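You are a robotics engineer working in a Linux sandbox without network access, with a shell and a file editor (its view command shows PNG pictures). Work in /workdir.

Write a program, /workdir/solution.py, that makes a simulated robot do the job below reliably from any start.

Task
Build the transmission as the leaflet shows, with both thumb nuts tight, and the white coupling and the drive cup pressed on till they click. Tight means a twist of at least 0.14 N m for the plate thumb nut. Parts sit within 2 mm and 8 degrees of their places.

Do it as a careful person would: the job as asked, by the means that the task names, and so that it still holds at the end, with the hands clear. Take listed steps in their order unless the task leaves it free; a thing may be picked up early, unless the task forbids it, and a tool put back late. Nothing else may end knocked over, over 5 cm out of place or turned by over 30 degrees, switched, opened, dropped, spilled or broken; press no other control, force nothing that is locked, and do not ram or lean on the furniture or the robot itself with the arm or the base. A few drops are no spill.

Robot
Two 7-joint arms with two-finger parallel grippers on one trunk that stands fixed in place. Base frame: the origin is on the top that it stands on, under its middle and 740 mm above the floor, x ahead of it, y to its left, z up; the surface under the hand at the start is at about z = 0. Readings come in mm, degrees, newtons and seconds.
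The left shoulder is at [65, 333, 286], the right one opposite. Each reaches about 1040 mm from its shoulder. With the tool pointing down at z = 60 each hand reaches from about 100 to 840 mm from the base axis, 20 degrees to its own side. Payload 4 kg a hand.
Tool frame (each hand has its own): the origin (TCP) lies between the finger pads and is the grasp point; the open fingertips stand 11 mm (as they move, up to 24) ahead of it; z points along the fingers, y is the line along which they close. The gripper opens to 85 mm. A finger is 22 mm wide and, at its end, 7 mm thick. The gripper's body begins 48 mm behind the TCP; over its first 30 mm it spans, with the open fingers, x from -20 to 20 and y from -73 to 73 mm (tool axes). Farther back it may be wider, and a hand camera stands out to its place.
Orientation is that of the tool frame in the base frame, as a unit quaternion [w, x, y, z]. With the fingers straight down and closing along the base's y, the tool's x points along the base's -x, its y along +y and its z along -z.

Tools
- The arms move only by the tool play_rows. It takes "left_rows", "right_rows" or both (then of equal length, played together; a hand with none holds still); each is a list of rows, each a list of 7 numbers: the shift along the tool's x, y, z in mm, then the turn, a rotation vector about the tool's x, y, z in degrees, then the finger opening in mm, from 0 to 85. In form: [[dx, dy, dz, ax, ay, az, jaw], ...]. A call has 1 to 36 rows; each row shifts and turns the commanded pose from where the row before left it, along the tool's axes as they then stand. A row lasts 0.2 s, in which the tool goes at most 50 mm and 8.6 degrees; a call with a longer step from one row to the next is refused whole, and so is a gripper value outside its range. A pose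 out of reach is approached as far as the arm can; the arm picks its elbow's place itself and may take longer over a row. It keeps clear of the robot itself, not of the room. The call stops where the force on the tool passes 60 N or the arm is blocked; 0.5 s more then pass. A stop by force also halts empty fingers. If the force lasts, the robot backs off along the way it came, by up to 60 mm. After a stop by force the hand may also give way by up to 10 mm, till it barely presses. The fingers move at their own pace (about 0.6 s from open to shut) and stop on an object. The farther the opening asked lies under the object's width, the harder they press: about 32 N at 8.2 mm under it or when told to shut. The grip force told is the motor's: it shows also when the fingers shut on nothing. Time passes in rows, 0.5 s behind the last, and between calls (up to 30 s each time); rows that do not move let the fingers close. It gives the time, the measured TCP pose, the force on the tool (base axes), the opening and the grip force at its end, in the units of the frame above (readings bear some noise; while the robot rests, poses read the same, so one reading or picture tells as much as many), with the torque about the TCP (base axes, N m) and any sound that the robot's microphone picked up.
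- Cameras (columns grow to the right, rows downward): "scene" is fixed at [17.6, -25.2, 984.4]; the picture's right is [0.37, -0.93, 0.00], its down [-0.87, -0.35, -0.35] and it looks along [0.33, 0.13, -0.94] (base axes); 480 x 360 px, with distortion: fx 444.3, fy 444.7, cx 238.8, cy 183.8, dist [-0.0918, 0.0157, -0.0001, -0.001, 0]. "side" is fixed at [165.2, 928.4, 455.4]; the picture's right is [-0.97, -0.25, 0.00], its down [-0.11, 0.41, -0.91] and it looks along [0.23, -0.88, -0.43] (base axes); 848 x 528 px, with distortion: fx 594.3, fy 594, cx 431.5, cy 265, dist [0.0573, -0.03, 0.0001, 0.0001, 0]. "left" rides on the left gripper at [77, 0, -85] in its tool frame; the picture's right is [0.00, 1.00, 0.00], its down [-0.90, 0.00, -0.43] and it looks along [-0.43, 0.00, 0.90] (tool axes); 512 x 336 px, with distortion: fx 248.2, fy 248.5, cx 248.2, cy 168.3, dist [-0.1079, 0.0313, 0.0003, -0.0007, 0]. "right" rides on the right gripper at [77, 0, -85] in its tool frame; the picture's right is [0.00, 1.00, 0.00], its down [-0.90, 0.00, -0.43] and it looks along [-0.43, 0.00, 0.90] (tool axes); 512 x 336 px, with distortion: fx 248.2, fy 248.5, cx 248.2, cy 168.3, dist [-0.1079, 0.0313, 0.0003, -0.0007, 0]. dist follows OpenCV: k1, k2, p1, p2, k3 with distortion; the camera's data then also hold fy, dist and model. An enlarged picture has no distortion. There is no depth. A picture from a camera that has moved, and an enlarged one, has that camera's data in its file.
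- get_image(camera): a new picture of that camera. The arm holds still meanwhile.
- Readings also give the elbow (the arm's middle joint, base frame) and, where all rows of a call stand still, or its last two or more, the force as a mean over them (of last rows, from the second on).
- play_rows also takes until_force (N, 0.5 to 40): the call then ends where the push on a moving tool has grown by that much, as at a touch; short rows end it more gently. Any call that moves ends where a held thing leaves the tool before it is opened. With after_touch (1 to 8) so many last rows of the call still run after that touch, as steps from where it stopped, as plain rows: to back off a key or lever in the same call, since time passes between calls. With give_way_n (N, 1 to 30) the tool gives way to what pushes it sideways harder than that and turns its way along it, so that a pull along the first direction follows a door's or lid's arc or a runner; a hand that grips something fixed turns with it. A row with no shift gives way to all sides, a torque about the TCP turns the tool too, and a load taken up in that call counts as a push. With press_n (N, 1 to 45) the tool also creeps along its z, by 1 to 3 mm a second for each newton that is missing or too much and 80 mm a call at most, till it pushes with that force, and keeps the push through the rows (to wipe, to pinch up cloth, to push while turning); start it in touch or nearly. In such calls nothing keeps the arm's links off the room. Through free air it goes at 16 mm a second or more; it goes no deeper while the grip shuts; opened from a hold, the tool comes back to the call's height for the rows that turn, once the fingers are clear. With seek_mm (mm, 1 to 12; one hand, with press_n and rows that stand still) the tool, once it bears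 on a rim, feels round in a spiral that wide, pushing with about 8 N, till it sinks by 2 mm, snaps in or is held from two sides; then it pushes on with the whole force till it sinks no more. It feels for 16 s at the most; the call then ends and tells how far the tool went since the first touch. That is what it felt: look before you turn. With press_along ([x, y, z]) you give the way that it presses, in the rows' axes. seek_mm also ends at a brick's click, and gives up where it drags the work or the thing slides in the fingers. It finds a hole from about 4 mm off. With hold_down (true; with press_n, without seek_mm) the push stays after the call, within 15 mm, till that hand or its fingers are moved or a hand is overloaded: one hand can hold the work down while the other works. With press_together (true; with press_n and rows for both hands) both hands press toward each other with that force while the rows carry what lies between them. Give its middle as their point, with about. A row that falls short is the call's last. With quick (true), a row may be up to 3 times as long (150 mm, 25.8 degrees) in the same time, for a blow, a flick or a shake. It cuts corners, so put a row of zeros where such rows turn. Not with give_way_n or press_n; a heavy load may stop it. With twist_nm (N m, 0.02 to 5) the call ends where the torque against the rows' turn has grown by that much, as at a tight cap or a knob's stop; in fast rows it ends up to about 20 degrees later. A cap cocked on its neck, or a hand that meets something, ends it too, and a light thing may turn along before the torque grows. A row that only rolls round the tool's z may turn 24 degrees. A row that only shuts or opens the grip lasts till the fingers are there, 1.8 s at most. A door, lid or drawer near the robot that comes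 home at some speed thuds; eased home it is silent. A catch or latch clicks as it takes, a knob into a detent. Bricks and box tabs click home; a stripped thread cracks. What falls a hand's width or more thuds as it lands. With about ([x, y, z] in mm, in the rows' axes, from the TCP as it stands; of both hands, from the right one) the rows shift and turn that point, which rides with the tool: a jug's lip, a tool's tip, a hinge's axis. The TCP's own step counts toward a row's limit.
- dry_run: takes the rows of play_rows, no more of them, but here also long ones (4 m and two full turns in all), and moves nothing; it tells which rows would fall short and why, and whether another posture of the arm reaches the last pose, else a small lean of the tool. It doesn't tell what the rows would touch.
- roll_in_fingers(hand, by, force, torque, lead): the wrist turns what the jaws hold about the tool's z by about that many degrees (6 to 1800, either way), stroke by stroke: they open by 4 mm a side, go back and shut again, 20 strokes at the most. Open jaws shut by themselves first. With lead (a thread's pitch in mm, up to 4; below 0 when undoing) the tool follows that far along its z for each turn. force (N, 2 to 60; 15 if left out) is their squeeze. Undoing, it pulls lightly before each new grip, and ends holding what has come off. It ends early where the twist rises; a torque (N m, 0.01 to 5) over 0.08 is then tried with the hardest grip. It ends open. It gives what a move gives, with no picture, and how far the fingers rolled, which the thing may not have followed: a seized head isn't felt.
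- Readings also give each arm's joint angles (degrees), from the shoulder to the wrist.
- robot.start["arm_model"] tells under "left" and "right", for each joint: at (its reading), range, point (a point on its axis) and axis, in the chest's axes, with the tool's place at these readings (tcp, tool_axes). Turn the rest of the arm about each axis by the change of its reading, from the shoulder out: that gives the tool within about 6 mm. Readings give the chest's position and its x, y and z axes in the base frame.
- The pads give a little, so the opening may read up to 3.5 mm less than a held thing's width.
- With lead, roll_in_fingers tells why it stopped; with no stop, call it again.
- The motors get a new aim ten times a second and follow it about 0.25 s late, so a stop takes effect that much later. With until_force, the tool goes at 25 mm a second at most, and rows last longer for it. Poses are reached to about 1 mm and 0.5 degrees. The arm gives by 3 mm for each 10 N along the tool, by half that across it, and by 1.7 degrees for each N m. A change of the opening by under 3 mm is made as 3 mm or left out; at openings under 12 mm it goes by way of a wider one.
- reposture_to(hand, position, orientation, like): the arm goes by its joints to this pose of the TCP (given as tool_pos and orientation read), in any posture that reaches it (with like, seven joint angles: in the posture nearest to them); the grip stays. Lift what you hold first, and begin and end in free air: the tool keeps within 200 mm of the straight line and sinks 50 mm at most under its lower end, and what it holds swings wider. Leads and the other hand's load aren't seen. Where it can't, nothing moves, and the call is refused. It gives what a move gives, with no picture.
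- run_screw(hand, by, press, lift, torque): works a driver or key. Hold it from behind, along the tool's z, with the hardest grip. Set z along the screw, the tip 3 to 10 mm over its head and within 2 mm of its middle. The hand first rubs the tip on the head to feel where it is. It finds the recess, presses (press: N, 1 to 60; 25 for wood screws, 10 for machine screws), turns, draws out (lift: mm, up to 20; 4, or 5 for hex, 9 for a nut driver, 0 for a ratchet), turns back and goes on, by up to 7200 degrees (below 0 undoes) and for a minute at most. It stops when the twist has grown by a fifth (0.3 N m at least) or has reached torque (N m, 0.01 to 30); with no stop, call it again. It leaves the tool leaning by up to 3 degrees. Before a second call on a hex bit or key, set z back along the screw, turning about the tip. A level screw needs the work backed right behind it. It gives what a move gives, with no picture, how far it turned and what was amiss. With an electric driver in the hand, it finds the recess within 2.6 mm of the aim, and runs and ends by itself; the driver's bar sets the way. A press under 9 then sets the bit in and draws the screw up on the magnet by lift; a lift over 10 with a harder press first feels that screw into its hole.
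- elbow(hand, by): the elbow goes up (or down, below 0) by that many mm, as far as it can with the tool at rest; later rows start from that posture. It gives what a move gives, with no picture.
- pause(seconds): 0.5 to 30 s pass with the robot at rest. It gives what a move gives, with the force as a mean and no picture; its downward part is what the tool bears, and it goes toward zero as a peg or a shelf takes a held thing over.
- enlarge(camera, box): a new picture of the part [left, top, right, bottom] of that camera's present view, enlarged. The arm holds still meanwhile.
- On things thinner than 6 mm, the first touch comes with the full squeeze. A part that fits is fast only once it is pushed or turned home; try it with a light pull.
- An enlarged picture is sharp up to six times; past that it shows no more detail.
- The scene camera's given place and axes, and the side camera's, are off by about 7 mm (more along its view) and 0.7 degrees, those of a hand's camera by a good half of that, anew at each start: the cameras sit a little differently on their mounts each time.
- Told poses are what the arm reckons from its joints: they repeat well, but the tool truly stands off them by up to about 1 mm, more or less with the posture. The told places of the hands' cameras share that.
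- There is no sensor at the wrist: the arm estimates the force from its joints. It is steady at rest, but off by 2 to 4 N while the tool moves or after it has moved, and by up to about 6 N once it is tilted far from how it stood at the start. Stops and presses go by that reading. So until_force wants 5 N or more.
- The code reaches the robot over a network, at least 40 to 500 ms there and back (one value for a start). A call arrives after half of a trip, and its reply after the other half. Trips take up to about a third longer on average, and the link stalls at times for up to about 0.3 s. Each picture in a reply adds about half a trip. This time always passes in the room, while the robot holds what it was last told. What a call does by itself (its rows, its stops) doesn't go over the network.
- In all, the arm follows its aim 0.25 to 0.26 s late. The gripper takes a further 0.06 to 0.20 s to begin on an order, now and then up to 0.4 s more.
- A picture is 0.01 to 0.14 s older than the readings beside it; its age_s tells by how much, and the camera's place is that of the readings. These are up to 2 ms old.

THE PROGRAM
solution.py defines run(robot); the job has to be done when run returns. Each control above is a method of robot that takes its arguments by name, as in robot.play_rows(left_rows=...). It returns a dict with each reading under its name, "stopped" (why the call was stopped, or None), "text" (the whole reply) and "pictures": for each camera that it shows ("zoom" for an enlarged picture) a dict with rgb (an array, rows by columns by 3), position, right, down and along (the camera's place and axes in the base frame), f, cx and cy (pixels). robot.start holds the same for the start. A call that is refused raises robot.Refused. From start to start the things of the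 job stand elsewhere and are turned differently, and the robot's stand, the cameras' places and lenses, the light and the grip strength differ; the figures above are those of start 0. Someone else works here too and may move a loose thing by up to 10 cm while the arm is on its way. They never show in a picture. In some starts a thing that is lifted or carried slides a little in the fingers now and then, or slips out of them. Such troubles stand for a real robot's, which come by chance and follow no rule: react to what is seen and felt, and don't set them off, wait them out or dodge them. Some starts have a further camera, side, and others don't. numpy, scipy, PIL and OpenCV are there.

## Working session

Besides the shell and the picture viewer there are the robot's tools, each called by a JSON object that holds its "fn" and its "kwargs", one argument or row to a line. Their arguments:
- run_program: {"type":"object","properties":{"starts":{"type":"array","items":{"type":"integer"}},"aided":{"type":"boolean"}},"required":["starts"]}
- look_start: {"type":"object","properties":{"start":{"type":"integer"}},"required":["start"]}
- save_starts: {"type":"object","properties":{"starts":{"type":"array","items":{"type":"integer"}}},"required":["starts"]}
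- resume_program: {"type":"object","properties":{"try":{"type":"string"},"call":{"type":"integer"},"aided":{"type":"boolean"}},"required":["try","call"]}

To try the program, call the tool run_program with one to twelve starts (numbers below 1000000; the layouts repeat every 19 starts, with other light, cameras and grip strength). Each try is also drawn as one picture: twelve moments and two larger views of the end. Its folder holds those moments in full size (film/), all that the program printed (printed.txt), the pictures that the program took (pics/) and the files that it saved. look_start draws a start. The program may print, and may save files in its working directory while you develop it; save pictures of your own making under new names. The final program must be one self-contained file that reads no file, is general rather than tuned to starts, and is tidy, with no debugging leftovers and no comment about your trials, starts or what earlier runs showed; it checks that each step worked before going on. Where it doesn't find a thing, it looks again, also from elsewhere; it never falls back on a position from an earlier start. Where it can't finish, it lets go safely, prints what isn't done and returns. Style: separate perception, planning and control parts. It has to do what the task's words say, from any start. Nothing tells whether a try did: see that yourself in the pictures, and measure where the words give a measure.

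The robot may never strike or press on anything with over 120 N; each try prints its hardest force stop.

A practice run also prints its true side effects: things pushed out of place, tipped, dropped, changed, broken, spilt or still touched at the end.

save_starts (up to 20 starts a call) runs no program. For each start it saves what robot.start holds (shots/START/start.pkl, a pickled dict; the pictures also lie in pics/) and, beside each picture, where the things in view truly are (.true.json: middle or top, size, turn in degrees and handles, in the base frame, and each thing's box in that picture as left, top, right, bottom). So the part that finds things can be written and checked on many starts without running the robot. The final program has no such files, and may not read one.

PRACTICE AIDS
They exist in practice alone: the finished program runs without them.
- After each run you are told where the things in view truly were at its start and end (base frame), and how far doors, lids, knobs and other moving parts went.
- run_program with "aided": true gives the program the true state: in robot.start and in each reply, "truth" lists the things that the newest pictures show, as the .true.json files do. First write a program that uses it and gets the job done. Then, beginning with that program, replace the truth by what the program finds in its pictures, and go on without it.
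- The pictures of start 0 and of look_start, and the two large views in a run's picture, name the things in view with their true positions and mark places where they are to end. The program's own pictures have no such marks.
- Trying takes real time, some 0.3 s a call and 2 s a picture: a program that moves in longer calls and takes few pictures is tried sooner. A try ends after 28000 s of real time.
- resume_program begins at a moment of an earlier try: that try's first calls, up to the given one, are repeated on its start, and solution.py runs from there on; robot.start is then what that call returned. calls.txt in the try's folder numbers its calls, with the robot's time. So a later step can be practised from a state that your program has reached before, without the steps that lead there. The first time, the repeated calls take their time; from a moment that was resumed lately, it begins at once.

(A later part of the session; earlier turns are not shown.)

```bash
cd /workdir; cat src/d_scene.py
```

```text
# ======================================================================================
# Perception: what lies on the table
# ======================================================================================

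CELL = 2.0
CLUTTER_TOP = 19.0
SURE, LIKELY = 0.45, 0.2  # scores of a part that needs no second guess, and of one that counts at all


def misfit(part, seat):
    """How far a part is beside a seat and over it, and how much it leans."""
    off = apply(inverse(seat), part.middle) - part.shape.middle
    tilt = lean(inverse(seat) @ part.pose)
    return math.hypot(*off[:2]), off[2], min(tilt, 180 - tilt) if part.kind.reversible else tilt


@dataclass(eq=False)
class Scene:
    """What is known of the table and the things on it."""
    right: float = -430.0  # the table's edges, beyond which there may be walls
    left: float = 430.0
    far: float = 600.0
    leaflet: Solid = None
    mats: list = field(default_factory=list)
    leads: list = field(default_factory=list)
    clutter: list = field(default_factory=list)
    base: np.ndarray = None
    loose: list = field(default_factory=list)
    slots: list = field(default_factory=leaflet_steps)
    doubt: np.ndarray = None                      # a place round which things may have changed
    mistaken: list = field(default_factory=list)  # guesses of parts that a close look did not bear out
    failed: list = field(default_factory=list)    # tool poses at which something went wrong

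    def floor(self, points):
        """The height of the table or mat under points."""
        level = np.zeros(points.shape[:-1])
        for mat in self.mats:
            level[mat.distance(points * (1, 1, 0) + (0, 0, 1)) <= 0] = MAT_TOP
        return level

    def relief(self, points):
        """The height of the table, mat or assembly under points."""
        tops = [part.shape.relief(apply(inverse(part.pose), points)) + part.pose[2, 3] for part in self.assembly()]
        return np.max([self.floor(points), *tops], 0)

    def assembly(self, without=None):
        if self.base is None:
            return []
        return [part_at(BASE, self.base)] + [s.part(self.base) for s in self.slots if s.filled and s is not without]

    def covered(self):
        return any(slot.filled and slot.kind is PLATE for slot in self.slots)

    def on_assembly(self, part):
        return self.base is not None and self.relief(part.middle[None])[0] > MAT_TOP

    def fixtures(self):
        return [*COLUMNS.values(), *MAST] + [self.leaflet] * (self.leaflet is not None)

    def obstacles(self):
        return self.fixtures() + self.assembly() + self.loose + self.clutter + self.leads

    def needed(self, kind):
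        return sum(slot.kind is kind and not slot.filled for slot in self.slots)

    def missing(self, kind):
        return max(0, self.needed(kind) - sum(part.kind is kind for part in self.loose))

    def claim(self):
        """Gives the loose parts that seem to have landed in an empty slot of their kind to that slot."""
        for slot, part in itertools.product(self.slots, self.loose):
            if part.kind is slot.kind and not slot.filled and part in self.loose:
                if (np.abs(misfit(part, slot.pose(self.base))) < (3, 4.5, 15)).all():
                    slot.filled = True
                    self.loose.remove(part)

    def question(self, slot):
        """Asks for a new look at what a slot's part has to go on, and at its surroundings."""
        self.doubt = slot.pose(self.base)[:3, 3]
        for other in self.slots:
            hosts = other.kind is slot.host and abs(other.x - slot.x) < 1 and slot.z - other.z < 10
            if other.filled and (hosts or slot.kind is PLATE and other.kind in (*GEARS, SLEEVE)):
                other.done = False

    def at_hand(self, kind):
        """The loose parts of a kind; one that lies on the assembly has to go first."""
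        parts = [part for part in self.loose if part.kind is kind]
        return [part for part in parts if self.on_assembly(part)] or parts


class Overhead:
    """A map of one level over the table, with each colour's share of the views that show a cell."""

    def __init__(self, views, hiders, level=MAT_TOP):
        fields = [view.on_level(grid(*((0, size) for size in view.rgb.shape[1::-1])), level) for view in views]
        low, high = np.vstack(fields).min(0) // CELL * CELL, np.vstack(fields).max(0)
        xs, ys = np.arange(max(low[0], -40), min(high[0], 760), CELL), np.arange(max(low[1], -800), min(high[1], 800), CELL)
        self.cells = grid(xs, ys, [level]).reshape(len(xs), len(ys), 3)
        votes = np.zeros((len(Colour), len(xs), len(ys)), np.float32)
        for view, corners in zip(views, fields):
            i, j = np.nonzero(np.outer((xs > corners[:, 0].min()) & (xs < corners[:, 0].max()),
                                       (ys > corners[:, 1].min()) & (ys < corners[:, 1].max())))
            shown = view.shows(self.cells[i, j], hiders)
            i, j = i[shown], j[shown]
            columns, rows = np.round(view.project(self.cells[i, j])).astype(int).T
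            votes[view.colours[rows, columns], i, j] += 1 / view.grain(corners.mean(0)) ** 2
        self.seen = votes.sum(0) > 0
        self.shares = votes / np.maximum(votes.sum(0), 1e-6)
        self.bare = self.shares[Colour.WOOD] + self.shares[Colour.MAT] > 0.55

    def blobs(self, mask, thinnest, smallest):
        """The cells of each patch in a mask, the largest first."""
        size = round(thinnest / CELL)
        labels, _ = ndimage.label(ndimage.binary_opening(mask, np.ones((size, size))))
        found = [self.cells[where][labels[where] == number]
                 for number, where in enumerate(ndimage.find_objects(labels), 1)]
        return sorted((cells for cells in found if len(cells) * CELL ** 2 >= smallest), key=len, reverse=True)

    def on_table(self, scene):
        x, y = self.cells[..., 0], self.cells[..., 1]
        return self.seen & (y > scene.right + 8) & (y < scene.left - 8) & (x < scene.far - 8)


def rectangle(cells):
    """The pose (x along the long side), length and width of the smallest rectangle round cells."""
    (x, y), (length, width), angle = cv2.minAreaRect(cells[:, :2].astype(np.float32))
    if width > length:
        length, width, angle = width, length, angle + 90
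    return shift(x, y) @ turn("z", angle), length + CELL, width + CELL


def slab(cells, rim, top):
    pose, length, width = rectangle(cells)
    return box((-length / 2 - rim, -width / 2 - rim, -10), (length / 2 + rim, width / 2 + rim, top), pose)


def on_mats(scene, chart):
    """The cells that lie within a mat's wooden rim."""
    inside = scene.floor(chart.cells) > 0
    return ndimage.binary_erosion(inside, iterations=4) & chart.seen


def read_room(scene, views):
    """Finds the table's edges, the mats, the leads and the leaflet."""
    chart = Overhead(views, [*COLUMNS.values(), *MAST])

    def extent(axis, share):
        bare = chart.bare.sum(1 - axis) / np.maximum(chart.seen.sum(1 - axis), 50)
        places = np.moveaxis(chart.cells, axis, 0)[ndimage.median_filter(bare, 9) > share, 0, axis]
        return places.min(), places.max()

    (scene.right, scene.left), scene.far = extent(1, 0.45), extent(0, 0.25)[1]
    teal = ndimage.binary_closing(chart.shares[Colour.MAT] >= 0.5, np.ones((5, 5)))
    scene.mats = [slab(cells, 2.5, MAT_TOP) for cells in chart.blobs(teal, 6, 5000)]
    bright = chart.shares[[Colour.BLUE, Colour.BRASS, Colour.OTHER]].sum(0) > 0.4
    scene.leads = [slab(cells, 6, CLUTTER_TOP) for cells in chart.blobs(bright & on_mats(scene, chart), 2, 400)
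                   if rectangle(cells)[1] > 130]
    for cells in chart.blobs(chart.on_table(scene) & ~chart.bare, 10, 24000)[:1]:
        rows = np.unique(cells[:, 1])
        front = np.array([cells[cells[:, 1] == y, 0].min() for y in rows])
        slope = np.median((front[40:] - front[:-40]) / (rows[40:] - rows[:-40]))
        offset = np.median(front - slope * rows)
        edge = rows[abs(front - slope * rows - offset) < 10]
        middle = (edge[0] + edge[-1]) / 2
        foot = shift(offset + slope * middle - 2, middle) @ turn("z", -math.degrees(math.atan(slope)))
        scene.leaflet = leaflet_stand(foot, (edge[-1] - edge[0]) * math.hypot(1, slope) + 8)


def views_of(point, views, hiders=(), most=3):
    """The views that show a place best: those with the finest grain that hold its surroundings too."""
    around = point + grid((-14, 0, 14), (-14, 0, 14), (0, 15))
    shares = [view.shows(around, hiders).mean() for view in views]
    ranked = sorted((view.grain(point) / share ** 3, k) for k, (view, share) in enumerate(zip(views, shares))
                    if share > 0.4)
    chosen = []
    for _, k in ranked:
        if all(np.linalg.norm(views[k].eye - other.eye) > 10 for other in chosen):
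            chosen.append(views[k])
    return chosen[:most]


def colour_share(colours, points, views, hiders=()):
    """The share of the visible points that have one of the colours."""
    seen = [sample(view.colours, view.project(points)[None], cv2.INTER_NEAREST)[0][view.shows(points, hiders)]
            for view in views]
    return np.isin(np.concatenate(seen), colours).sum() / max(sum(map(len, seen)), 1)


def red_patches(chart):
    return chart.blobs(ndimage.binary_closing(chart.shares[Colour.RED] >= 0.4, np.ones((5, 5))), 10, 3000)


def find_plate(kind, views, scene, hiders):
    """The base or the loose upper plate: the red patch that its outline fits best."""
    best = None
    for cells in red_patches(Overhead(views, hiders)):
        rough, _, _ = rectangle(cells)
        ends = apply(rough, [(-60, 0, 20), (0, 0, 20), (60, 0, 20)])
        chosen = list(dict.fromkeys(view for end in ends for view in views_of(end, views, hiders, 2)))
        levels = [0] if kind is BASE else [PLATE_REST, scene.floor(ends).max()]
        for level, flip in itertools.product(levels, (0, 180)):
            poses = [shift(z=level) @ rough @ turn("z", flip + a) for a in span(4, 2)]
            pose = search(kind.shape, poses, grid(span(24, 2), span(24, 2), [0]), chosen, 2, hiders)
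            pose = fit(kind.shape, pose, chosen, (5, 5, 0.3, 0.1, 0.1, 3), hiders, (4, 3, 2, 1.5, 1))
            score = agreement(kind.shape, pose, chosen, hiders, 2 if kind is BASE else 1)
            margin = apply(pose, grid(span(80, 8), (-35, 35), [16 if kind is BASE else 0]))
            on_block = colour_share((Colour.WOOD, Colour.MAT), margin, chosen) < 0.5
            if score > (best.score if best else LIKELY) and on_block == (kind is BASE):
                best = part_at(kind, pose, score)
    return best


def colour_match(kind, pose, views, on_assembly):
    """How well a part's silhouette holds its colours and stands out from its surroundings."""
    if kind is PLATE:
        return 1.0
    fitting, own, apart = [], [], []
    for view in views:
        covered = view.silhouette(kind.shape, pose)
        size = 2 * max(1, round(1.2 / view.grain(pose[:3, 3]))) + 1
        grown = cv2.dilate(covered, np.ones((size, size)))
        inside = view.colours[covered > 0]
        outside = view.colours[cv2.dilate(grown, np.ones((size, size))) > grown]
        if len(inside) > 50 and len(outside):
            fitting.append(np.isin(inside, (*kind.colours, Colour.GLARE)).mean())
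            own.append((inside == kind.colours[0]).mean() + 0.4 * (inside == Colour.GLARE).mean())
            apart.append(max(np.isin(outside, (Colour.WOOD, Colour.MAT, Colour.RED)).mean(), 0.7 * on_assembly))
    if not own:
        return 0.0
    proof = min(max(own) / 0.25, 1)
    return np.mean(fitting) * (0.6 + 0.4 * proof) * (0.3 + 0.7 * np.mean(apart))


def rated(kind, pose, views, scene, hiders):
    """A guess with its score: by edges, by colours and by how usual such a pose is."""
    part = part_at(kind, pose)
    usual = 1 if lean(pose) < 10 else 0.85 if lean(pose) < 150 else 0.75
    if kind is BEARING and pose[2, 3] < PEG_SHOULDER - 3.5:
        usual *= 0.85
    usual *= 0.7 ** sum(guess.kind is kind and guess.distance(part.middle) < 2 for guess in scene.mistaken)
    colours = colour_match(kind, pose, views, scene.on_assembly(part))
    part.score = usual * colours * agreement(kind.shape, pose, views, hiders)
    return part


def best_of(parts):
    return max(parts, key=lambda part: part.score)


def seek_upright(kind, cells, views, scene, hiders):
    """The best upright pose of a kind with its axis through one of the cells."""
    middle, found = cells.mean(0) * (1, 1, 0), []
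    levels = {*scene.floor(middle + grid(span(12, 6), span(12, 6), [0])), *[PEG_SHOULDER] * (kind is BEARING)}
    for level in levels:
        pose = search(kind.shape, [shift(*middle[:2], level)], cells * (1, 1, 0) - middle, views, 1.2, hiders)
        pose = fit(kind.shape, pose, views, (3, 3, 0.3, 0.2, 0.2, 1), hiders, (2, 1.5, 1, 0.7))
        found.append(rated(kind, pose, views, scene, hiders))
    return best_of(found)


def seek_fallen(kind, cells, views, scene, hiders, anyhow=False):
    """The best pose of a kind that rests with its middle over one of the cells: in one of its
    usual leans, or anyhow, as it may when it has dropped onto other things."""
    middle, found, reach = cells.mean(0) * (1, 1, 0), [], 110
    offsets = cells[:, :2] - middle[:2]
    ground = scene.relief(middle + grid(span(reach, 1), span(reach, 1), [0])).reshape(2 * reach + 1, -1)
    for tilt in range(0, 91 if kind.reversible else 181, 15) if anyhow else kind.rests:
        poses, shifts = [], []
        for way in range(0, 360, 15 if tilt % 180 else 360):
            pose = turn("z", way) @ turn("y", tilt) @ shift(*-kind.shape.middle)
            rims = apply(pose, kind.shape.edges[::3, :3])
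            i, j = np.clip(np.round(offsets[:, None] + rims[:, :2]).astype(int) + reach, 0, 2 * reach).T
            heights = (ground[i, j].T - rims[:, 2]).max(1)
            usual = np.median(heights)
            poses.append(shift(*middle[:2], usual) @ pose)
            shifts.append(np.vstack([np.c_[offsets, heights - usual + rise] for rise in (0, 5)[:1 + anyhow]]))
        pose = search(kind.shape, poses, shifts, views[:2 + anyhow], 1.5, () if anyhow else hiders)
        spread = (3, 3, 3, 1, 10, 10) if anyhow else (3, 3, 0.3, 1, 3, 10)
        pose = fit(kind.shape, pose, views, spread, hiders, (3, 2.5, 2, 1.5, 1.2, 1, 0.7),
                   axes=spun_like(np.eye(4), pose @ turn("y", -tilt)) if tilt % 180 else np.eye(4))
        found.append(rated(kind, pose, views, scene, hiders))
        found[-1].score *= 0.9 ** anyhow
    return best_of(found)


def patches(scene, views, hiders):
    """The patches of cells that may be parts. Steel mirrors the table, so that only a sleeve's top shows."""
    found = []
    for level in (14, 34):
        chart = Overhead(views, hiders, level)
        leads = np.zeros(chart.seen.shape, bool)
        for lead in scene.leads:
            leads |= lead.distance(chart.cells * (1, 1, 0)) < 0
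        for cells in chart.blobs(chart.on_table(scene) & ~chart.bare & ~leads, 6, 90):
            known = any(np.linalg.norm(other[:, :2] - cells[:, :2].mean(0), axis=1).min() < 5 for other in found)
            if rectangle(cells)[1] < 130 and not known:
                found.append(cells)
    around = grid((-8, 0, 8), (-8, 0, 8), [0])
    return [np.unique((cells[:, None] + around).reshape(-1, 3), axis=0) for cells in found]


def assembly_tiles(scene):
    """Patches of cells that cover the assembly and its near surroundings."""
    tile = grid(span(24, CELL), span(26, CELL), [0])
    return [apply(scene.base, tile + (x, y, 35)) for x in span(96, 48) for y in (-26, 26)]


def guess_parts(kinds, cells, views, scene, hiders, anyhow):
    """Poses of the kinds that could account for a patch of cells."""
    kinds = [kind for kind in kinds if anyhow or colour_share((kind.colours[0], Colour.GLARE), cells, views) > 0.02]
    guesses = [seek_fallen(kind, cells, views, scene, hiders, True) if anyhow else
               seek_upright(kind, cells, views, scene, hiders) for kind in kinds]
    if not anyhow and all(part.score < SURE for part in guesses):
        guesses += [seek_fallen(kind, cells, views, scene, hiders) for kind in kinds]
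    return guesses


def find_round_parts(scene, views, least, anyhow=False):
    """Adds the small parts that are missing from the scene, as far as the views show them with a least score."""
    tried = {}
    while kinds := [kind for kind in ROUND_KINDS if scene.missing(kind)]:
        hiders, guesses = scene.fixtures() + scene.assembly() + scene.loose, []
        for cells in patches(scene, views, hiders) + assembly_tiles(scene) * anyhow:
            near = [solid for solid in hiders if solid.distance(cells).min() < 60]
            chosen, key = views_of(cells.mean(0), views, [] if anyhow else near), cells.tobytes()
            if chosen and key not in tried:
                tried[key] = guess_parts(kinds, cells, chosen, scene, near, anyhow)
            guesses += tried.get(key, [])
        added = []
        for part in sorted(guesses, key=lambda part: -part.score):
            clear = all(other.distance(part.middle) > 3 for other in scene.loose + scene.assembly()[1:])
            if scene.missing(part.kind) and clear and part.score > max(least, 0.6 * added[0].score if added else 0):
                part.unsure = anyhow or part.score < 0.3 or lean(part.pose) > 10
                scene.loose.append(part)
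                added.append(part)
        if not added:
            break


def read_clutter(scene, views):
    """Whatever else stands on the mats or the table: holders and pegs."""
    chart = Overhead(views, scene.fixtures() + scene.assembly() + scene.loose + scene.leads)
    odd = chart.blobs(on_mats(scene, chart) & (chart.shares[Colour.WOOD] > 0.3), 2, 8)
    odd += chart.blobs(chart.on_table(scene) & ~chart.bare, 6, 150)
    clutter = [slab(cells, 0, CLUTTER_TOP) for cells in odd]
    for part in scene.loose:
        raised = abs(part.pose[2, 3] - PEG_SHOULDER) < 2.5 and lean(part.pose) < 10 and not scene.on_assembly(part)
        if raised and part.kind is BEARING:
            clutter.append(post(5, -10, BEARING.height - 0.5, part.pose))
        if raised and part.kind is PLATE:
            clutter += [post(6, -10, 20, part.pose @ shift(x)) for x in STUDS]
    return clutter


def look_over(scene, views, anyhow=False):
    """Brings the scene up to date where the views show it. Parts may lie anyhow once one has dropped."""
    def unseen(solids):
        return [solid for solid in solids if len(views_of(solid.middle, views, scene.fixtures())) < 2]

    scene.loose = unseen(scene.loose)
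    if scene.missing(PLATE) and (plate := find_plate(PLATE, views, scene, scene.fixtures() + scene.assembly())):
        scene.loose.append(plate)
    if anyhow:
        find_round_parts(scene, views, 0.35)
        find_round_parts(scene, views, 0.3, anyhow=True)
    find_round_parts(scene, views, LIKELY)
    scene.clutter = unseen(scene.clutter) + read_clutter(scene, views)


# ======================================================================================
# Perception: close looks
# ======================================================================================

def sunk(part, scene):
    """How far a part seems to be under the level that it rests on."""
    rims = apply(part.pose, part.shape.edges[:, :3])
    depths = [(scene.relief(rims) - rims[:, 2]).max()]
    depths += [level - part.pose[2, 3] for kind, level in PEGGED.items() if part.kind is kind]
    return min(depths, key=abs)


def settled(part, views, scene, hiders):
    """A part found roughly, measured finely in close views. They tell its height less well than its rest does."""
    kind, pose = part.kind, part.pose
    tilts = [0.3 if lean(pose) < 2 else 5] * 2
    spin = 3 if kind is PLATE else tilts[0]
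    reaches = (2.5, 2) * (kind is PLATE) + (1.5, 1, 0.7, 0.5, 0.4)
    pose = fit(kind.shape, pose, views, (2, 2, 2, *tilts, spin), hiders, reaches)
    found = rated(kind, pose, views, scene, hiders)
    if abs(depth := sunk(found, scene)) < 2.5:
        found.pose = fit(kind.shape, shift(z=0.7 * depth) @ pose, views, (2, 2, 0.01, *tilts, spin), hiders)
    return found


def neighbours(part, scene):
    return [other for other in scene.fixtures() + scene.assembly() + scene.loose
            if other is not part and other.distance(part.middle) < 120]


def find_again(part, views, scene):
    """A loose part as close views show it, or None if it is no longer near its place."""
    kind, hiders = part.kind, neighbours(part, scene)
    poses = [part.pose @ turn("z", a) for a in (span(2, 1) if kind is PLATE else [0])]
    pose = search(kind.shape, poses, grid(span(8, 1), span(8, 1), span(2, 2)), views, 1, hiders)
    found = settled(part_at(kind, pose), views, scene, hiders)
    if kind is not PLATE and (found.score < SURE or lean(pose) > 2):
        cells = part.middle + grid(span(10, 1.5), span(10, 1.5), [0])
        guesses = [seek_upright(kind, cells, views, scene, hiders), seek_fallen(kind, cells, views, scene, hiders)]
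        found = best_of([found] + [settled(guess, views, scene, hiders) for guess in guesses])
        if found.score < 0.35:
            guess = seek_fallen(kind, cells, views, scene, hiders, anyhow=True)
            found = best_of([found, settled(guess, views, scene, hiders)])
    return found if found.score > LIKELY else None


def still_there(part, views, last, hiders):
    """Whether the last view shows a part about as well as the earlier ones did, if it can show it at all."""
    if len(last.outline(part.shape, part.pose, hiders)[0]) < 40:
        return True
    return agreement(part.shape, part.pose, [last], hiders) > 0.45 * agreement(part.shape, part.pose, views, hiders)


def find_base_again(views, scene, guesses, doubtful=None):
    """The base in close views of the assembly, or None if it is near none of the guesses.
    The part in a doubtful slot is not relied on."""
    base, *built = scene.assembly()
    covered = scene.covered() and not (doubtful and doubtful.kind is PLATE)
    lead, found = next(part for part in built if part.kind is PLATE) if covered else base, []
    for guess in guesses:
        move = shift(*guess[:2, 3]) @ turn("z", heading(guess)) @ inverse(base.pose)
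        others = [Solid(part.shape, move @ part.pose) for part in (base, *built) if part is not lead]
        pose = search(lead.shape, [move @ lead.pose @ turn("z", a) for a in span(1.5, 1.5)],
                      grid(span(7, 0.8), span(7, 0.8), span(1.5, 1.5)), views, 0.8, others)
        pose = fit(lead.shape, pose, views, (3, 3, 1.5, 0.15, 0.15, 2), others, (2, 1.5, 1, 0.7, 0.5, 0.4))
        found.append(part_at(BASE, pose @ inverse(lead.pose) @ base.pose, agreement(lead.shape, pose, views, others)))
    return best_of(found) if found and best_of(found).score > 0.35 else None


def find_moved_base(views, scene):
    """The base in views of the table, wherever it now stands; or None."""
    chart = Overhead(views, scene.fixtures(), UPPER_TOP if scene.covered() else LOWER_TOP)
    guesses = [rectangle(cells)[0] @ turn("z", flip) for cells in red_patches(chart) for flip in (0, 180)]
    guesses = [guess for guess in guesses if abs(heading(inverse(scene.base) @ guess)) < 100
               and np.linalg.norm((guess - scene.base)[:3, 3]) < 150]
    return find_base_again(views, scene, guesses)


def find_seat(slot, views, scene):
    """A slot's pose, measured on the very part that it is to go on or into. The last view counts most."""
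    parts = scene.assembly()
    host = min((part for part in parts if part.kind is slot.host),
               key=lambda part: np.linalg.norm(part.middle - slot.pose(scene.base)[:3, 3]))
    hiders = [part for part in parts if part is not host]
    pose = fit(host.shape, host.pose, views, (0.7, 0.7, 0.3, 0.05, 0.05, 0.3), hiders, (1, 0.7, 0.5, 0.4))
    if len(views) > 2:
        pose = fit(host.shape, pose, views[-1:], (0.3, 0.3, 0.2, 0.05, 0.05, 0.1), hiders, (0.6, 0.4, 0.3))
    return pose @ inverse(host.pose) @ slot.pose(scene.base)


def find_in_hand(kind, expected, tool, views):
    """A held part as the hand's camera sees it. It may have slid or turned between the pads."""
    def guess(start, spread):
        pose = fit(kind.shape, start, views, spread, (), (1.2, 1, 0.7, 0.5, 0.4, 0.3, 0.3), expected, tool)
        return part_at(kind, pose, agreement(kind.shape, pose, views, (), 0.2))

    pivot, shifts = tool @ shift(z=20), grid(span(6, 0.5), [0], span(8, 0.5)) @ tool[:3, :3].T
    poses = [pivot @ turn("y", angle) @ inverse(pivot) @ expected for angle in (0, -6, 6, -12, 12, -20, 20)]
    starts = [expected] + [search(kind.shape, choice, shifts, views, 0.4) for choice in (poses[:1], poses)]
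    steady = guess(expected, (0.7, 0.6, 0.4, 0.5, 1.5, 0.7))
    slid = [guess(start, (2, 0.6, 2, 0.5, 3, 0.7)) for start in starts]
    slid[0].score *= 1.1
    small = np.linalg.norm(((steady.pose - expected)[:3, 3] @ tool[:3, :3])[::2]) < 0.9
    return steady if small and steady.score > 0.8 * best_of(slid).score else best_of(slid)


def find_in_slot(slot, views, scene):
    """The slot's part as it sits at or near its place."""
    shape, seat = slot.kind.shape, slot.pose(scene.base)
    hiders, guesses = scene.assembly(without=slot), []
    for start in (seat, search(shape, [seat], grid(span(3, 1), span(3, 1), np.arange(0, 10)), views, 0.6, hiders)):
        pose = fit(shape, start, views, (2, 2, 3, 4, 4, 1), hiders, (1.2, 1, 0.7, 0.5, 0.4, 0.4))
        score = agreement(shape, pose, views, hiders) * colour_match(slot.kind, pose, views, True)
        guesses.append(part_at(slot.kind, pose, score))
    return best_of(guesses)
```

```bash
cd /workdir; cat src/e_plan.py src/f_grasp.py
```

```text
# ======================================================================================
# Planning: reach
# ======================================================================================

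class Chain:
    """The kinematics of one arm."""

    def __init__(self, start, hand):
        model, chest = start["arm_model"][hand], np.array(start["chest position"], float)
        self.zero, self.limits = np.array(model["at"], float), np.array(model["range"], float)
        self.points, self.axes = np.array(model["point"]) + chest, unit(np.array(model["axis"], float))
        self.tool = frame(np.array(model["tool_axes"]).T, model["tcp"] + chest)
        self.crosses = [np.cross(np.eye(3), axis) for axis in self.axes]

    def forward(self, joints):
        """The tool's pose, and a point on and the direction of each joint's axis."""
        rotation, offset, points, axes = np.eye(3), np.zeros(3), [], []
        for angle, point, axis, cross in zip(np.radians(joints - self.zero), self.points, self.axes, self.crosses):
            points.append(rotation @ point + offset)
            axes.append(rotation @ axis)
            rotation = rotation @ (np.eye(3) + math.sin(angle) * cross + (1 - math.cos(angle)) * cross @ cross)
            offset = points[-1] - rotation @ point
        return frame(rotation, offset) @ self.tool, np.array(points), np.array(axes)

    def solve(self, pose, near=None):
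        """The joint angles for a tool pose with the elbow up, or None if the joints don't allow it."""
        wrist = pose[:3, 3] - WRIST_LENGTH * pose[:3, 2] - self.points[1]
        if not 230 < np.linalg.norm(wrist) < 735:
            return None
        if near is None:
            azimuth = math.degrees(math.atan2(wrist[1], wrist[0])) * self.axes[0][2]
            near = np.array([azimuth, 30, 0, 100, 0, 50, 0])
            near[6] = heading(inverse(self.forward(near)[0]) @ pose) * np.sign(self.axes[6] @ self.tool[:3, 2])
        joints = np.array(near, float)
        for _ in range(25):
            now, points, axes = self.forward(joints)
            error = np.r_[pose[:3, 3] - now[:3, 3],
                          300 * Rotation.from_matrix(pose[:3, :3] @ now[:3, :3].T).as_rotvec(),
                          -300 * math.radians(joints[2])]
            if abs(error).max() < 0.3:
                joints = (joints + 180) % 360 - 180
                return joints if self.margin(joints) > 0 else None
            slope = np.vstack([np.cross(axes, now[:3, 3] - points).T, 300 * axes.T, 300 * np.eye(7)[2]])
            step = np.linalg.solve(slope.T @ slope + 50 * np.eye(7), slope.T @ error)
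            joints += np.degrees(step / max(1, abs(step).max() / 0.5))
        return None

    def margin(self, joints):
        """How far the joints are from their ends, from a stretched elbow and from a straight wrist."""
        ends = np.minimum(joints - self.limits[:, 0], self.limits[:, 1] - joints) - (5, 5, 5, 2.5, 5, 4, 12)
        return min(ends.min(), joints[3] - 18, abs(joints[5]) - 9)


# ======================================================================================
# Planning: free room and routes
# ======================================================================================

PARKED = np.array([0.0, -10, 0, 68, 0, 62, 0])
TRAVEL_HEIGHT = 100.0  # of the lowest point of hand and load; the finished transmission is lower


def gap(points, solids, radii=0.0):
    """The least distance from points, or from balls round them, to solids."""
    least = 60.0
    low, high = points.min(0), points.max(0)
    for solid in solids:
        middle = solid.middle
        if np.linalg.norm(np.clip(middle, low, high) - middle) < solid.shape.size + np.max(radii) + least:
            least = min(least, (solid.distance(points) - radii).min())
    return least


def arm_solids(chain, joints):
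    """An arm at rest, as the other one has to keep clear of it."""
    tool, points, _ = chain.forward(joints)
    bones = ((points[1], points[3], 60), (points[3], points[5], 58), (points[5], tool[:3, 3], 80))
    return [post(radius, -50, np.linalg.norm(end - start) + 40, along(start, end)) for start, end, radius in bones]


def rough_place(tool):
    return *np.round(tool[:3, 3] / 20), *np.round(40 * tool[:3, 1:3].ravel())


class Room:
    """The free room of one arm, with one loose part or one slot's part left out."""

    def __init__(self, scene, hand, chain, other_arm, without=None):
        self.chain, self.column, self.failed = chain, COLUMNS[hand], scene.failed
        walls = [box((-900, -2000, -800), (2000, scene.right, 2000)), box((-900, scene.left, -800), (2000, 2000, 2000)),
                 box((scene.far + 20, -2000, -800), (2000, 2000, 2000))]
        self.hard = walls + other_arm + [solid for solid in scene.fixtures() if solid is not self.column]
        self.ground = scene.mats + [box((-900, -2000, -50), (2000, 2000, 0))]
        self.built, self.barred = scene.assembly(without), set()
        self.things = [part for part in scene.loose if part is not without] + scene.clutter + scene.leads

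    def link_gap(self, postures):
        """How far the arm's links stay from everything, over several postures."""
        joints = np.array([self.chain.forward(posture) for posture in postures], dtype=object)
        tools, points = np.stack(joints[:, 0]), np.stack(joints[:, 1])
        flange = tools[:, :3, 3] - 190 * tools[:, :3, 2]
        upper = np.linspace(points[:, 1], points[:, 3], 9)[2:].reshape(-1, 3)
        lower = np.vstack([np.linspace(points[:, 3], points[:, 5], 8), np.linspace(points[:, 5], flange, 4)]).reshape(-1, 3)
        return min(gap(np.vstack([upper, lower]), self.hard + self.ground + self.built + self.things, 54),
                   gap(lower, [self.column], 50))

    def hand_cost(self, tool, opening, width):
        """A price for how near the hand comes to things on its way down and as it shuts; None if too near."""
        spread = apply(tool, hand_points(opening))
        closing = np.vstack([spread, apply(tool, hand_points(width))])
        if gap(closing, self.ground + self.built) < 0.8:
            return None
        swept = np.vstack([closing] + [spread + (0, 0, rise) for rise in (14, 35, 70)])
        things, hard = gap(swept, self.things), gap(swept, self.hard + [self.column])
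        if things < 1.5 or hard < 8 or gap(swept, self.built) < 0.8:
            return None
        repeats = sum((tool[:3, 1] @ other[:3, 1]) ** 8 for other in self.failed
                      if np.linalg.norm((tool - other)[:3, 3]) < 20)
        return max(0, 8 - things) / 2.5 + max(0, 30 - hard) / 8 + 3 * repeats

    def worth_trying(self, tool, width):
        """A quick test: the fingertips are over the ground, and the arm hasn't failed to stand about there."""
        tips = grid((-PAD_HALF_WIDTH, PAD_HALF_WIDTH), (-width / 2 - 8, width / 2 + 8), [fingertip(width)])
        return rough_place(tool) not in self.barred and gap(apply(tool, tips), self.ground) > 0.8

    def posture(self, tool, near=None):
        """The joint angles for a tool pose and a price for them, or None if the arm can't stand so."""
        joints = self.chain.solve(tool, near)
        if joints is None or (room := self.link_gap([joints])) < 5:
            self.barred.add(rough_place(tool))
            return None
        return joints, max(0, 14 - self.chain.margin(joints)) / 5 + max(0, 30 - room) / 10

    def everything(self):
        return self.hard + [self.column] + self.ground + self.built + self.things

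    def stand(self, tool, outline):
        """The joint angles for a tool pose in free air, or None."""
        found = self.posture(tool) if gap(apply(tool, outline), self.everything()) > 10 else None
        return found[0] if found else None

    def passable(self, start, end, outline):
        """Whether the straight way between two postures is free for the arm and the points of hand and load."""
        postures = np.linspace(start, end, math.ceil(abs(end - start).max() / 5) + 2)
        tools = [self.chain.forward(posture)[0] for posture in postures]

        def hand_gap(chosen):
            return gap(np.vstack([apply(tool, outline) for tool in chosen]), self.everything())

        at_ends = min(hand_gap([tools[0], tools[-1]]), self.link_gap([start, end]))
        return min(hand_gap(tools), self.link_gap(postures)) > min(18, at_ends - 2)

    def route(self, start, end, outline):
        """The postures by which the arm gets from one to another."""
        if self.passable(start, end, outline):
            return [end]
        vias = [PARKED]
        for share, rise in itertools.product((0.5, 0, 1), (60, 150, 260)):
            between = start + share * (end - start)
            tool = shift(z=rise) @ self.chain.forward(between)[0]
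            inward = (330, 0.55 * self.column.pose[1, 3], tool[2, 3]) - tool[:3, 3]
            for pull in (0, 0.5, 1):
                found = self.posture(shift(*(pull * inward)) @ tool, between)
                vias += [found[0]] if found and found[1] < 3 else []
        nodes = [start, *vias, end]
        free = cache(lambda a, b: self.passable(nodes[a], nodes[b], outline))
        ways = [(0, *via, len(nodes) - 1) for count in (1, 2)
                for via in itertools.permutations(range(1, len(nodes) - 1), count)]
        for way in sorted(ways, key=lambda way: sum(20 + abs(nodes[a] - nodes[b])[:6].max() for a, b in zip(way, way[1:]))):
            if free(*way[:2]) and free(*way[-2:]) and free(*way[1:3]):
                return [nodes[k] for k in way[1:]]
        raise Trouble("there is no free way for the arm")


# ======================================================================================
# Planning: where to look from
# ======================================================================================

def camera_at(camera, position, tilt=0.0, yaw=180.0):
    """The tool's pose, fingers down, that puts its camera at a position."""
    facing = turn("z", yaw) @ turn("y", tilt) @ TOOL_DOWN
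    return shift(*(position - (facing @ camera.mount)[:3, 3])) @ facing


def survey_poses(hand, camera):
    """Poses from which a hand's camera sees its half of the table."""
    side = np.sign(COLUMNS[hand].pose[1, 3])
    return [camera_at(camera, (x, side * y, 420), tilt)
            for x, y, tilt in ((460, 330, 13), (460, 110, 13), (300, 110, 0), (310, 330, 0))]


def search_poses(camera, place):
    """Poses from which a hand's camera sees the surroundings of a place, from several sides."""
    return [camera_at(camera, apply(shift(*place[:2]) @ turn("z", yaw), (-85, 0, 320)), 0, yaw)
            for yaw in (180, 100, 260, 20, 140, 220, 60, 300)]


def calibration_poses(hand, base):
    """Poses that show the base from several sides and distances."""
    side = np.sign(COLUMNS[hand].pose[1, 3])
    return [shift(base[0, 3] + off, base[1, 3] + 0.7 * off, z) @ turn("z", 180 + side * yaw) @ TOOL_DOWN
            for yaw, off, z in ((-90, 0, 135), (0, 0, 200), (0, 30, 135), (0, -40, 135), (90, 0, 135), (170, 0, 135))]


def lookouts(room, camera, hover, outline, riders, hiders, points):
    """Two poses near a hover pose from which the camera shows points well, and from different sides."""
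    middle, choices = points.mean(0), []
    upright = frame(Rotation.align_vectors([(0, 0, -1)], [hover[:3, 2]])[0].as_matrix() @ hover[:3, :3], hover[:3, 3])
    offsets = [(0, 0)] + [(reach * math.cos(a), reach * math.sin(a))
                          for reach in (45, 75, 110) for a in np.radians(range(0, 360, 30))]
    for (pose, worth), offset in itertools.product(((hover, 1), (shift(z=30) @ upright, 0.5)), offsets):
        tool = shift(*offset) @ pose
        shown = camera.would_show(points, tool, hiders + [Solid(rider.shape, tool @ rider.pose) for rider in riders])
        choices.append((worth * shown ** 2 / (1 + math.hypot(*offset) / 200), tool))
    chosen = []
    for _ in range(2):
        def merit(choice):
            rays = [unit((tool @ camera.mount)[:3, 3] - middle) for tool in (choice[1], *chosen)]
            return choice[0] * min(angle_between(*rays), 22) if chosen else choice[0]

        free = (tool for _, tool in sorted(choices, key=merit, reverse=True) if room.stand(tool, outline) is not None)
        chosen += itertools.islice(free, 1)
    if len(chosen) < 2:
        raise Trouble("there is no place to look from")
    return chosen[::-1]


# ======================================================================================
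# Planning: grips and transfers
# ======================================================================================

@dataclass(eq=False)
class Grip:
    tool: np.ndarray  # in the part's frame
    width: float
    tilt: float
    cost: float


def pad_places(tilt):
    """Where a part's axis may leave the pads: how far beside their middle, and how far behind their tips."""
    if abs(tilt) < 22:
        return [(0, 0)]
    cos, sin, places = math.cos(math.radians(tilt)) + 1e-9, math.sin(math.radians(tilt)), []
    for depth in (3.5, 5.5, 8, 11.5, 15):  # by which the pads' leading corner passes the axis
        beside = min(depth / cos, 2 * PAD_HALF_WIDTH)
        places.append((math.copysign(1, tilt) * (beside - PAD_HALF_WIDTH), (depth - beside * cos) / abs(sin)))
    return places


@cache
def grips(kind):
    """The ways to hold a kind of part, the best first."""
    if kind is PLATE:
        return [Grip(turn("z", way) @ TOOL_DOWN @ shift(z=-fingertip(56) - rise), 56, 0, rise)
                for rise in (0, 2, 4) for way in (0, 180)]
    found = []
    tilts = (0, 5, -5, 10, -10, 15, -15, 22, -22, 30, -30, 40, -40, 50, -50, 60, -60, 75, -75, 90, -90)
    for (rank, (z0, z1, width)), tilt, share in itertools.product(enumerate(kind.zones), tilts, (1, 0.7, 1.5)):
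        tip, axis = fingertip(width), grid([0], [0], np.arange(z0, z1, 0.25) + 0.125)
        lowest = z1 - min(share * kind.hold, z1 - z0)
        for beside, behind in pad_places(tilt):
            tool = shift(z=lowest) @ turn("y", tilt) @ TOOL_DOWN @ shift(beside, 0, behind - tip)
            local = apply(inverse(tool), axis)
            depth = np.minimum(PAD_HALF_WIDTH - abs(local[:, 0]), tip - local[:, 2])
            contact = 0.25 * (depth > 0).sum()
            if contact < 0.55 * kind.hold or depth.max() < 2.4 or share > 1 and not tilt:
                continue
            cost = abs(tilt) / (12 if tilt > 0 else 8) + 4 * max(0, 1 - contact / kind.hold) + 1.5 * rank
            cost += max(0, min(6, kind.hold) - depth.max()) / 3 + 0.2 * (share > 1)
            found.append(Grip(tool, width, tilt, cost))
            if not kind.reversible and 30 <= abs(tilt) <= 60:
                found.append(Grip(shift(z=z0 + z1) @ turn("x", 180) @ tool, width, 180 - abs(tilt), cost + 6))
    clear = [grip for grip in found if kind.shape.distance(apply(grip.tool, hand_points(grip.width + 3))).min() > 0]
    return sorted(clear, key=lambda grip: grip.cost)


@dataclass(eq=False)
class Stance:
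    """How the hand stands at a part's pose, and over it."""
    part: np.ndarray
    opening: float
    rise: float
    joints: np.ndarray
    cost: float


@dataclass(eq=False)
class Transfer:
    """Which hand takes which part, and how. Without a slot, the part is only moved for a better grip."""
    hand: str
    part: Part
    grip: Grip
    pick: Stance
    place: Stance
    slot: Slot
    cost: float


def spins(pose, kind):
    """The poses that a part can't be told from, as far as they offer a grip from above."""
    if kind is PLATE:
        return [pose]
    flipped = pose @ shift(z=kind.height) @ turn("x", 180)
    ends = [end for end in (pose, flipped) if lean(end) < 105] if kind.reversible else [pose]
    return [spun_like(end, turn("y", -90) if lean(end) > 10 else np.eye(4)) @ turn("z", angle)
            for end in ends for angle in range(0, 360, 15)]


def alike(part, model):
    """Of the poses that a part can't be told from, the one that is turned most like a model."""
    pose = part.pose
    if part.kind is PLATE:
        return pose
    if part.kind.reversible and pose[:3, 2] @ model[:3, 2] < 0:
        pose = pose @ shift(z=part.kind.height) @ turn("x", 180)
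    return spun_like(pose, model)


def centred(pose, grip):
    """A part's pose in the tool's frame, after the pads have pushed it into their middle."""
    planned = inverse(grip.tool)
    error = untwist(pose @ grip.tool)
    return twist(error * (1, 0, 1, 0, 1, 0)) @ planned


def best_stance(room, kind, poses, grip, openings, near, mouth=0.0):
    """The cheapest way to stand at one of a part's poses with a grip, or None."""
    best = None
    for pose in poses:
        tool = pose @ grip.tool
        if lean(tool) < 88 or not room.worth_trying(tool, grip.width) or (found := room.posture(tool)) is None:
            continue
        joints, cost = found
        cost += abs(joints[6] - near[6]) / 250 + (180 - lean(tool)) / 40
        if best and cost >= best.cost:
            continue
        costs = [(price + 0.7 * k, opening) for k, opening in enumerate(openings)
                 if (price := room.hand_cost(tool, opening, grip.width)) is not None]
        lowest = min(apply(tool, hand_points(openings[0]))[:, 2].min(), Solid(kind.shape, pose).corners()[:, 2].min())
        rise = max(TRAVEL_HEIGHT - lowest, mouth + 25 - pose[2, 3])
        if costs and (above := room.posture(shift(z=rise) @ tool, joints)):
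            cost += min(costs)[0] + above[1] / 2
            if best is None or cost < best.cost:
                best = Stance(pose, min(costs)[1], rise, above[0], cost)
    return best


def free_spots(scene, most=4):
    """Bare places on the table or a mat, far from other things and within easy reach."""
    places = grid(np.arange(140, 460, 20), np.arange(-300, 301, 20), [0])
    around = scene.floor(places[:, None] + circle(26, 0)[::8, :3])
    places[:, 2] = scene.floor(places)
    room = np.min([solid.distance(places + (0, 0, 3)) for solid in scene.obstacles()], 0)
    room[np.ptp(around, axis=1) > 0] = 0
    worth, spots = np.minimum(room, 50) - np.linalg.norm((places - (250, 0, 0)) / (12, 25, 4), axis=1), []
    for k in np.argsort(-worth):
        if room[k] > 24 and all(np.linalg.norm(places[k] - spot) > 70 for spot in spots):
            spots.append(places[k])
    return [shift(*spot) for spot in spots[:most]]


def resting_poses(kind, scene, tilt):
    """The poses in which a kind may be let go at free spots, to rest with a lean. Squat parts may fall a little."""
    pose = turn("y", tilt) @ shift(*-kind.shape.middle)
    fall = 0 if kind.height > 22 or kind is PLATE else 3 if tilt else 6
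    pose = shift(z=fall - apply(pose, kind.shape.edges[:, :3])[:, 2].min()) @ pose
    poses = [spot @ turn("z", way) @ pose for spot in free_spots(scene) for way in range(0, 360, 30)]
    return [pose @ turn("z", spin) for pose in poses for spin in (0, 180)[:1 + bool(tilt)]
            if gap(apply(pose, kind.shape.edges[::3, :3]), scene.obstacles()) > 5]


def plan_transfer(scene, slot, rooms, postures, busy):
    """The cheapest transfer of a loose part into a slot. Where there is none, one to a free spot that brings
    it nearer to upright, or at least within better reach. rooms(hand, part) gives an arm's free room."""
    kind, seat = slot.kind, shift(z=slot.kind.drop) @ slot.pose(scene.base)
    parts, rooms = scene.at_hand(kind), cache(rooms)
    if not parts:
        raise Trouble(f"no {kind.name} is in sight")

    @cache
    def pick_with(grip, hand, part):
        openings = [min(grip.width + extra, FULL_OPENING) for extra in (16, 9)]
        return best_stance(rooms(hand, part), kind, spins(part.pose, kind), grip, openings, postures[hand])

    def cheapest(choices, targets, goal):
        best = None
        for grip, hand, part in itertools.product(choices, postures, parts):
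            cost = grip.cost + 1.5 * (hand != busy)
            if best and cost + 1.5 >= best.cost:
                continue
            pick = pick_with(grip, hand, part)
            if pick is None or best and cost + pick.cost >= best.cost:
                continue
            place = best_stance(rooms(hand, part), kind, targets, grip, [grip.width + 8], pick.joints, slot.mouth)
            if place and (best is None or cost + pick.cost + place.cost < best.cost):
                best = Transfer(hand, part, grip, pick, place, goal, cost + pick.cost + place.cost)
        return best

    plan = cheapest([grip for grip in grips(kind) if abs(grip.tilt) <= kind.most_tilt], spins(seat, kind), slot)
    most = max(lean(part.pose) for part in parts) + 20
    for tilt in (0, *(tilt for tilt in kind.rests if 35 < tilt < min(most, 100))):
        plan = plan or cheapest(grips(kind), resting_poses(kind, scene, tilt), None)
    if plan is None:
        scene.doubt = parts[0].middle
        raise Trouble(f"the {kind.name} is out of reach")
    return plan


@dataclass(eq=False)
class Visit:
    """Which hand goes to a slot's part, and how it meets it."""
    hand: str
    grip: Grip
    place: Stance
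    slot: Slot


def plan_visit(scene, slot, rooms, postures, busy):
    """The cheapest way to stand straight over a slot's part: round a nut, with shut fingers
    on cup or coupling, and well clear of anything else."""
    kind, visits = slot.kind, []
    height = kind.height if kind in FASTENED else TRAVEL_HEIGHT - slot.z
    grip, opening = Grip(shift(z=height + fingertip(0)) @ TOOL_DOWN, 0, 0, 0), 0
    if kind is NUT:
        grip, opening = grips(NUT)[0], grips(NUT)[0].width + 8
    for hand, joints in postures.items():
        if place := best_stance(rooms(hand, slot), kind, spins(slot.pose(scene.base), kind), grip, [opening], joints):
            visits.append(Visit(hand, grip, place, slot))
    if not visits:
        raise Trouble(f"the {slot.name} is out of reach")
    return min(visits, key=lambda visit: visit.place.cost + 2.5 * (visit.hand != busy))
```

```bash
cd /workdir; cat src/g_arm.py
```

```text
# ======================================================================================
# Control: one arm
# ======================================================================================

TOUCH = 6.0  # N; the least push that the arm tells from its own friction


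class Link:
    """The calls to the robot, the newest readings and the sounds heard lately."""

    def __init__(self, robot):
        self.robot, self.readings, self.heard = robot, dict(robot.start), ""

    def call(self, control, **arguments):
        try:
            reply = getattr(self.robot, control)(**arguments)
        except self.robot.Refused as refusal:
            raise Trouble(f"{control} was refused: {refusal}") from None
        self.readings.update(reply)
        self.heard += str(reply.get("heard") or "")
        return reply


class Arm:
    """One arm. Its moves are reckoned from the commanded pose, about which friction scatters the true one."""

    def __init__(self, link, hand):
        self.link, self.hand = link, hand
        start = link.robot.start
        self.chain, self.camera = Chain(start, hand), Camera(start["pictures"][hand], self.told)
        self.aim, self.samples = self.pose, 1
        self.jaw = min(self.opening, FULL_OPENING)
        self.load = None  # the held part, with its pose in the tool's frame

    def reading(self, name):
        return np.array(self.link.readings[f"{self.hand}_{name}"], float)

    @property
    def told(self):
        rotation = Rotation.from_quat(np.roll(self.reading("orientation"), -1))
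        return frame(rotation.as_matrix(), self.reading("tool_pos"))

    @property
    def pose(self):
        return shift(*self.camera.bias) @ self.told

    @property
    def joints(self):
        return self.reading("joint angles")

    @property
    def opening(self):
        return float(self.reading("grip_width"))

    def riders(self, tool=np.eye(4)):
        """The fingers and the held part."""
        fingers = Solid(finger_shape(self.opening), tool)
        return [fingers, part_at(self.load.kind, tool @ self.load.pose)] if self.load else [fingers]

    def outline(self):
        """Points on the hand and the held part, in the tool's frame."""
        points = [hand_points(round(min(self.opening, FULL_OPENING)))[::4]]
        points += [apply(self.load.pose, self.load.shape.edges[::5, :3])] if self.load else []
        return np.vstack(points)

    def arrive(self, goal=None):
        """Averages the measured pose into the commanded one; without a goal, the two are taken to agree."""
        if goal is None or np.linalg.norm((self.pose - goal)[:3, 3]) > 2:
            self.aim, self.samples = self.pose, 1
        else:
            self.samples = min(self.samples + 1, 5)
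            self.aim = goal @ twist(untwist(inverse(goal) @ self.pose) / self.samples)

    def play(self, rows, **options):
        rows = [[float(value) for value in row] + [float(self.jaw)] for row in rows]
        return self.link.call("play_rows", **{f"{self.hand}_rows": rows}, **options)

    def move(self, goal, stride=40.0, **options):
        """Goes straight to a pose. Returns why the move was stopped, or None."""
        whole = untwist(inverse(self.aim) @ goal)
        count = max(1, math.ceil(max(np.linalg.norm(whole[:3]) / stride, np.linalg.norm(whole[3:]) / 8)))
        poses = [twist(whole * k / count) for k in range(count + 1)]
        rows = [untwist(inverse(a) @ b) for a, b in zip(poses, poses[1:])]
        stops = (self.play(rows[first:first + 36], **options)["stopped"] for first in range(0, count, 36))
        stopped = next(filter(None, stops), None)
        self.arrive(None if stopped else goal)
        return stopped

    def go(self, goal, stride=40.0):
        """Goes straight to a pose through free air."""
        if stopped := self.move(goal, stride):
            raise Trouble(f"the {self.hand} arm was stopped: {stopped}")

    def rise(self, height, stride=25.0):
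        self.go(shift(z=height) @ self.aim, stride)

    def clear(self):
        """Goes straight up till the hand and its load are over everything on the table."""
        height = TRAVEL_HEIGHT - apply(self.aim, self.outline())[:, 2].min()
        if height > 1:
            self.rise(height, 15)

    def feel(self, goal, stride=2.0):
        """Goes straight to a pose, or till it touches something. Returns whether it did."""
        return bool(self.move(goal, stride, until_force=TOUCH))

    def press(self, force, rows=np.zeros((3, 6)), **options):
        """Pushes straight down with a force through the rows."""
        reply = self.play(rows, press_n=force, press_along=(-self.pose[2, :3]).tolist(), **options)
        self.arrive()
        return reply

    def swing(self, goal, joints):
        """Goes to a pose by the joints."""
        quaternion = np.roll(Rotation.from_matrix(goal[:3, :3]).as_quat(), 1)
        reply = self.link.call("reposture_to", hand=self.hand, position=(goal[:3, 3] - self.camera.bias).tolist(),
                               orientation=quaternion.tolist(), like=joints.tolist())
        self.samples = 1
        self.arrive(goal)
        if reply["stopped"]:
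            raise Trouble(f"the {self.hand} arm was stopped: {reply['stopped']}")

    def roll(self, degrees, torque):
        """Screws what is between the fingers on. Returns whether it got tight."""
        reply = self.link.call("roll_in_fingers", hand=self.hand, by=degrees, force=15, torque=torque, lead=PITCH)
        self.arrive()
        if reply["stopped"] and "torque asked" not in reply["stopped"]:
            raise Trouble(f"the turning was stopped: {reply['stopped']}")
        return bool(reply["stopped"])

    def set_jaw(self, opening):
        self.jaw = min(max(opening, 0.0), FULL_OPENING)
        self.play([np.zeros(6)])

    def picture(self, box, see_load=False):
        reply = self.link.call("enlarge", camera=self.hand, box=[int(round(value)) for value in box])
        self.camera.learn(reply["pictures"]["zoom"], self.told)
        view = View(reply["pictures"]["zoom"], self.camera)
        view.blockers = self.riders(view.tool)[:1 if see_load else None]
        return view

    def look_at(self, points, see_load=False):
        return self.picture(self.camera.box_around(points, self.pose), see_load)


# ======================================================================================
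# Control: both arms, travel and looking round
# ======================================================================================

SURVEY_BOXES = ((80, 0, 256, 116), (240, 0, 416, 116), (80, 104, 256, 220), (240, 104, 416, 220))


class Crew:
    """Both arms, of which one works while the other is parked."""

    def __init__(self, robot, scene):
        self.link, self.scene = Link(robot), scene
        self.arms = {hand: Arm(self.link, hand) for hand in COLUMNS}
        self.busy = None

    def room(self, hand, without=None):
        other = next(arm for arm in self.arms.values() if arm.hand != hand)
        return Room(self.scene, hand, self.arms[hand].chain, arm_solids(other.chain, PARKED), without)

    def postures(self):
        return {hand: arm.joints if hand == self.busy else PARKED for hand, arm in self.arms.items()}

    def begin(self):
        """Lifts both hands high over the table and parks the right one."""
        for arm in self.arms.values():
            arm.rise(max(0, 330 - arm.aim[2, 3]))
        self.swing(self.arms["right"], PARKED)
        self.busy = "left"

    def engage(self, hand):
        if self.busy != hand:
            self.park()
        self.busy = hand
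        return self.arms[hand]

    def park(self):
        if self.busy:
            arm = self.arms[self.busy]
            self.travel(arm, arm.chain.forward(PARKED)[0], PARKED)
        self.busy = None

    def swing(self, arm, joints, goal=None, splits=2):
        """Goes straight in the joints' space, in two halves where the whole way is refused."""
        goal, start = arm.chain.forward(joints)[0] if goal is None else goal, arm.joints
        try:
            arm.swing(goal, joints)
        except Trouble:
            if not splits or abs(arm.joints - start).max() > 0.5:
                raise
            self.swing(arm, (start + joints) / 2, None, splits - 1)
            self.swing(arm, joints, goal, splits - 1)

    def travel(self, arm, goal, joints):
        *vias, _ = self.room(arm.hand).route(arm.joints, joints, arm.outline())
        for via in vias:
            self.swing(arm, via)
        if abs(joints - arm.joints).max() < 25:
            arm.go(goal, 30)
        else:
            self.swing(arm, joints, goal)

    def visit(self, arm, poses):
        """Goes to each of the poses at which the arm can stand, and yields there."""
        for pose in poses:
            joints = self.room(arm.hand).stand(pose, arm.outline())
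            if joints is not None:
                self.travel(arm, pose, joints)
                yield pose

    def survey(self, hand, poses):
        arm = self.engage(hand)
        arm.set_jaw(FULL_OPENING)
        return [arm.picture(box) for _ in self.visit(arm, poses) for box in SURVEY_BOXES]

    def sides(self, place):
        """The hand that can best look at a place from three sides, and its poses."""
        choices = {}
        for hand, arm in self.arms.items():
            room, poses = self.room(hand), search_poses(arm.camera, place)
            choices[hand] = [pose for pose in poses if room.stand(pose, hand_points(FULL_OPENING)) is not None][:3]
        return max(choices.items(), key=lambda choice: (len(choice[1]), choice[0] == self.busy))

    def survey_round(self, place):
        return self.survey(*self.sides(place))

    def close_up(self, points):
        hand, poses = self.sides(points.mean(0))
        arm = self.engage(hand)
        return [arm.look_at(points) for _ in self.visit(arm, poses)]

    def look(self, arm, hover, points):
        """Two close views of points, from poses near a hover pose."""
        scene = self.scene
        hiders = [solid for solid in scene.fixtures() + scene.loose if solid.distance(points.mean(0)) > 5]
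        poses = lookouts(self.room(arm.hand), arm.camera, hover, arm.outline(), arm.riders(), hiders, points)
        return [arm.look_at(points) for _ in self.visit(arm, poses)]
```

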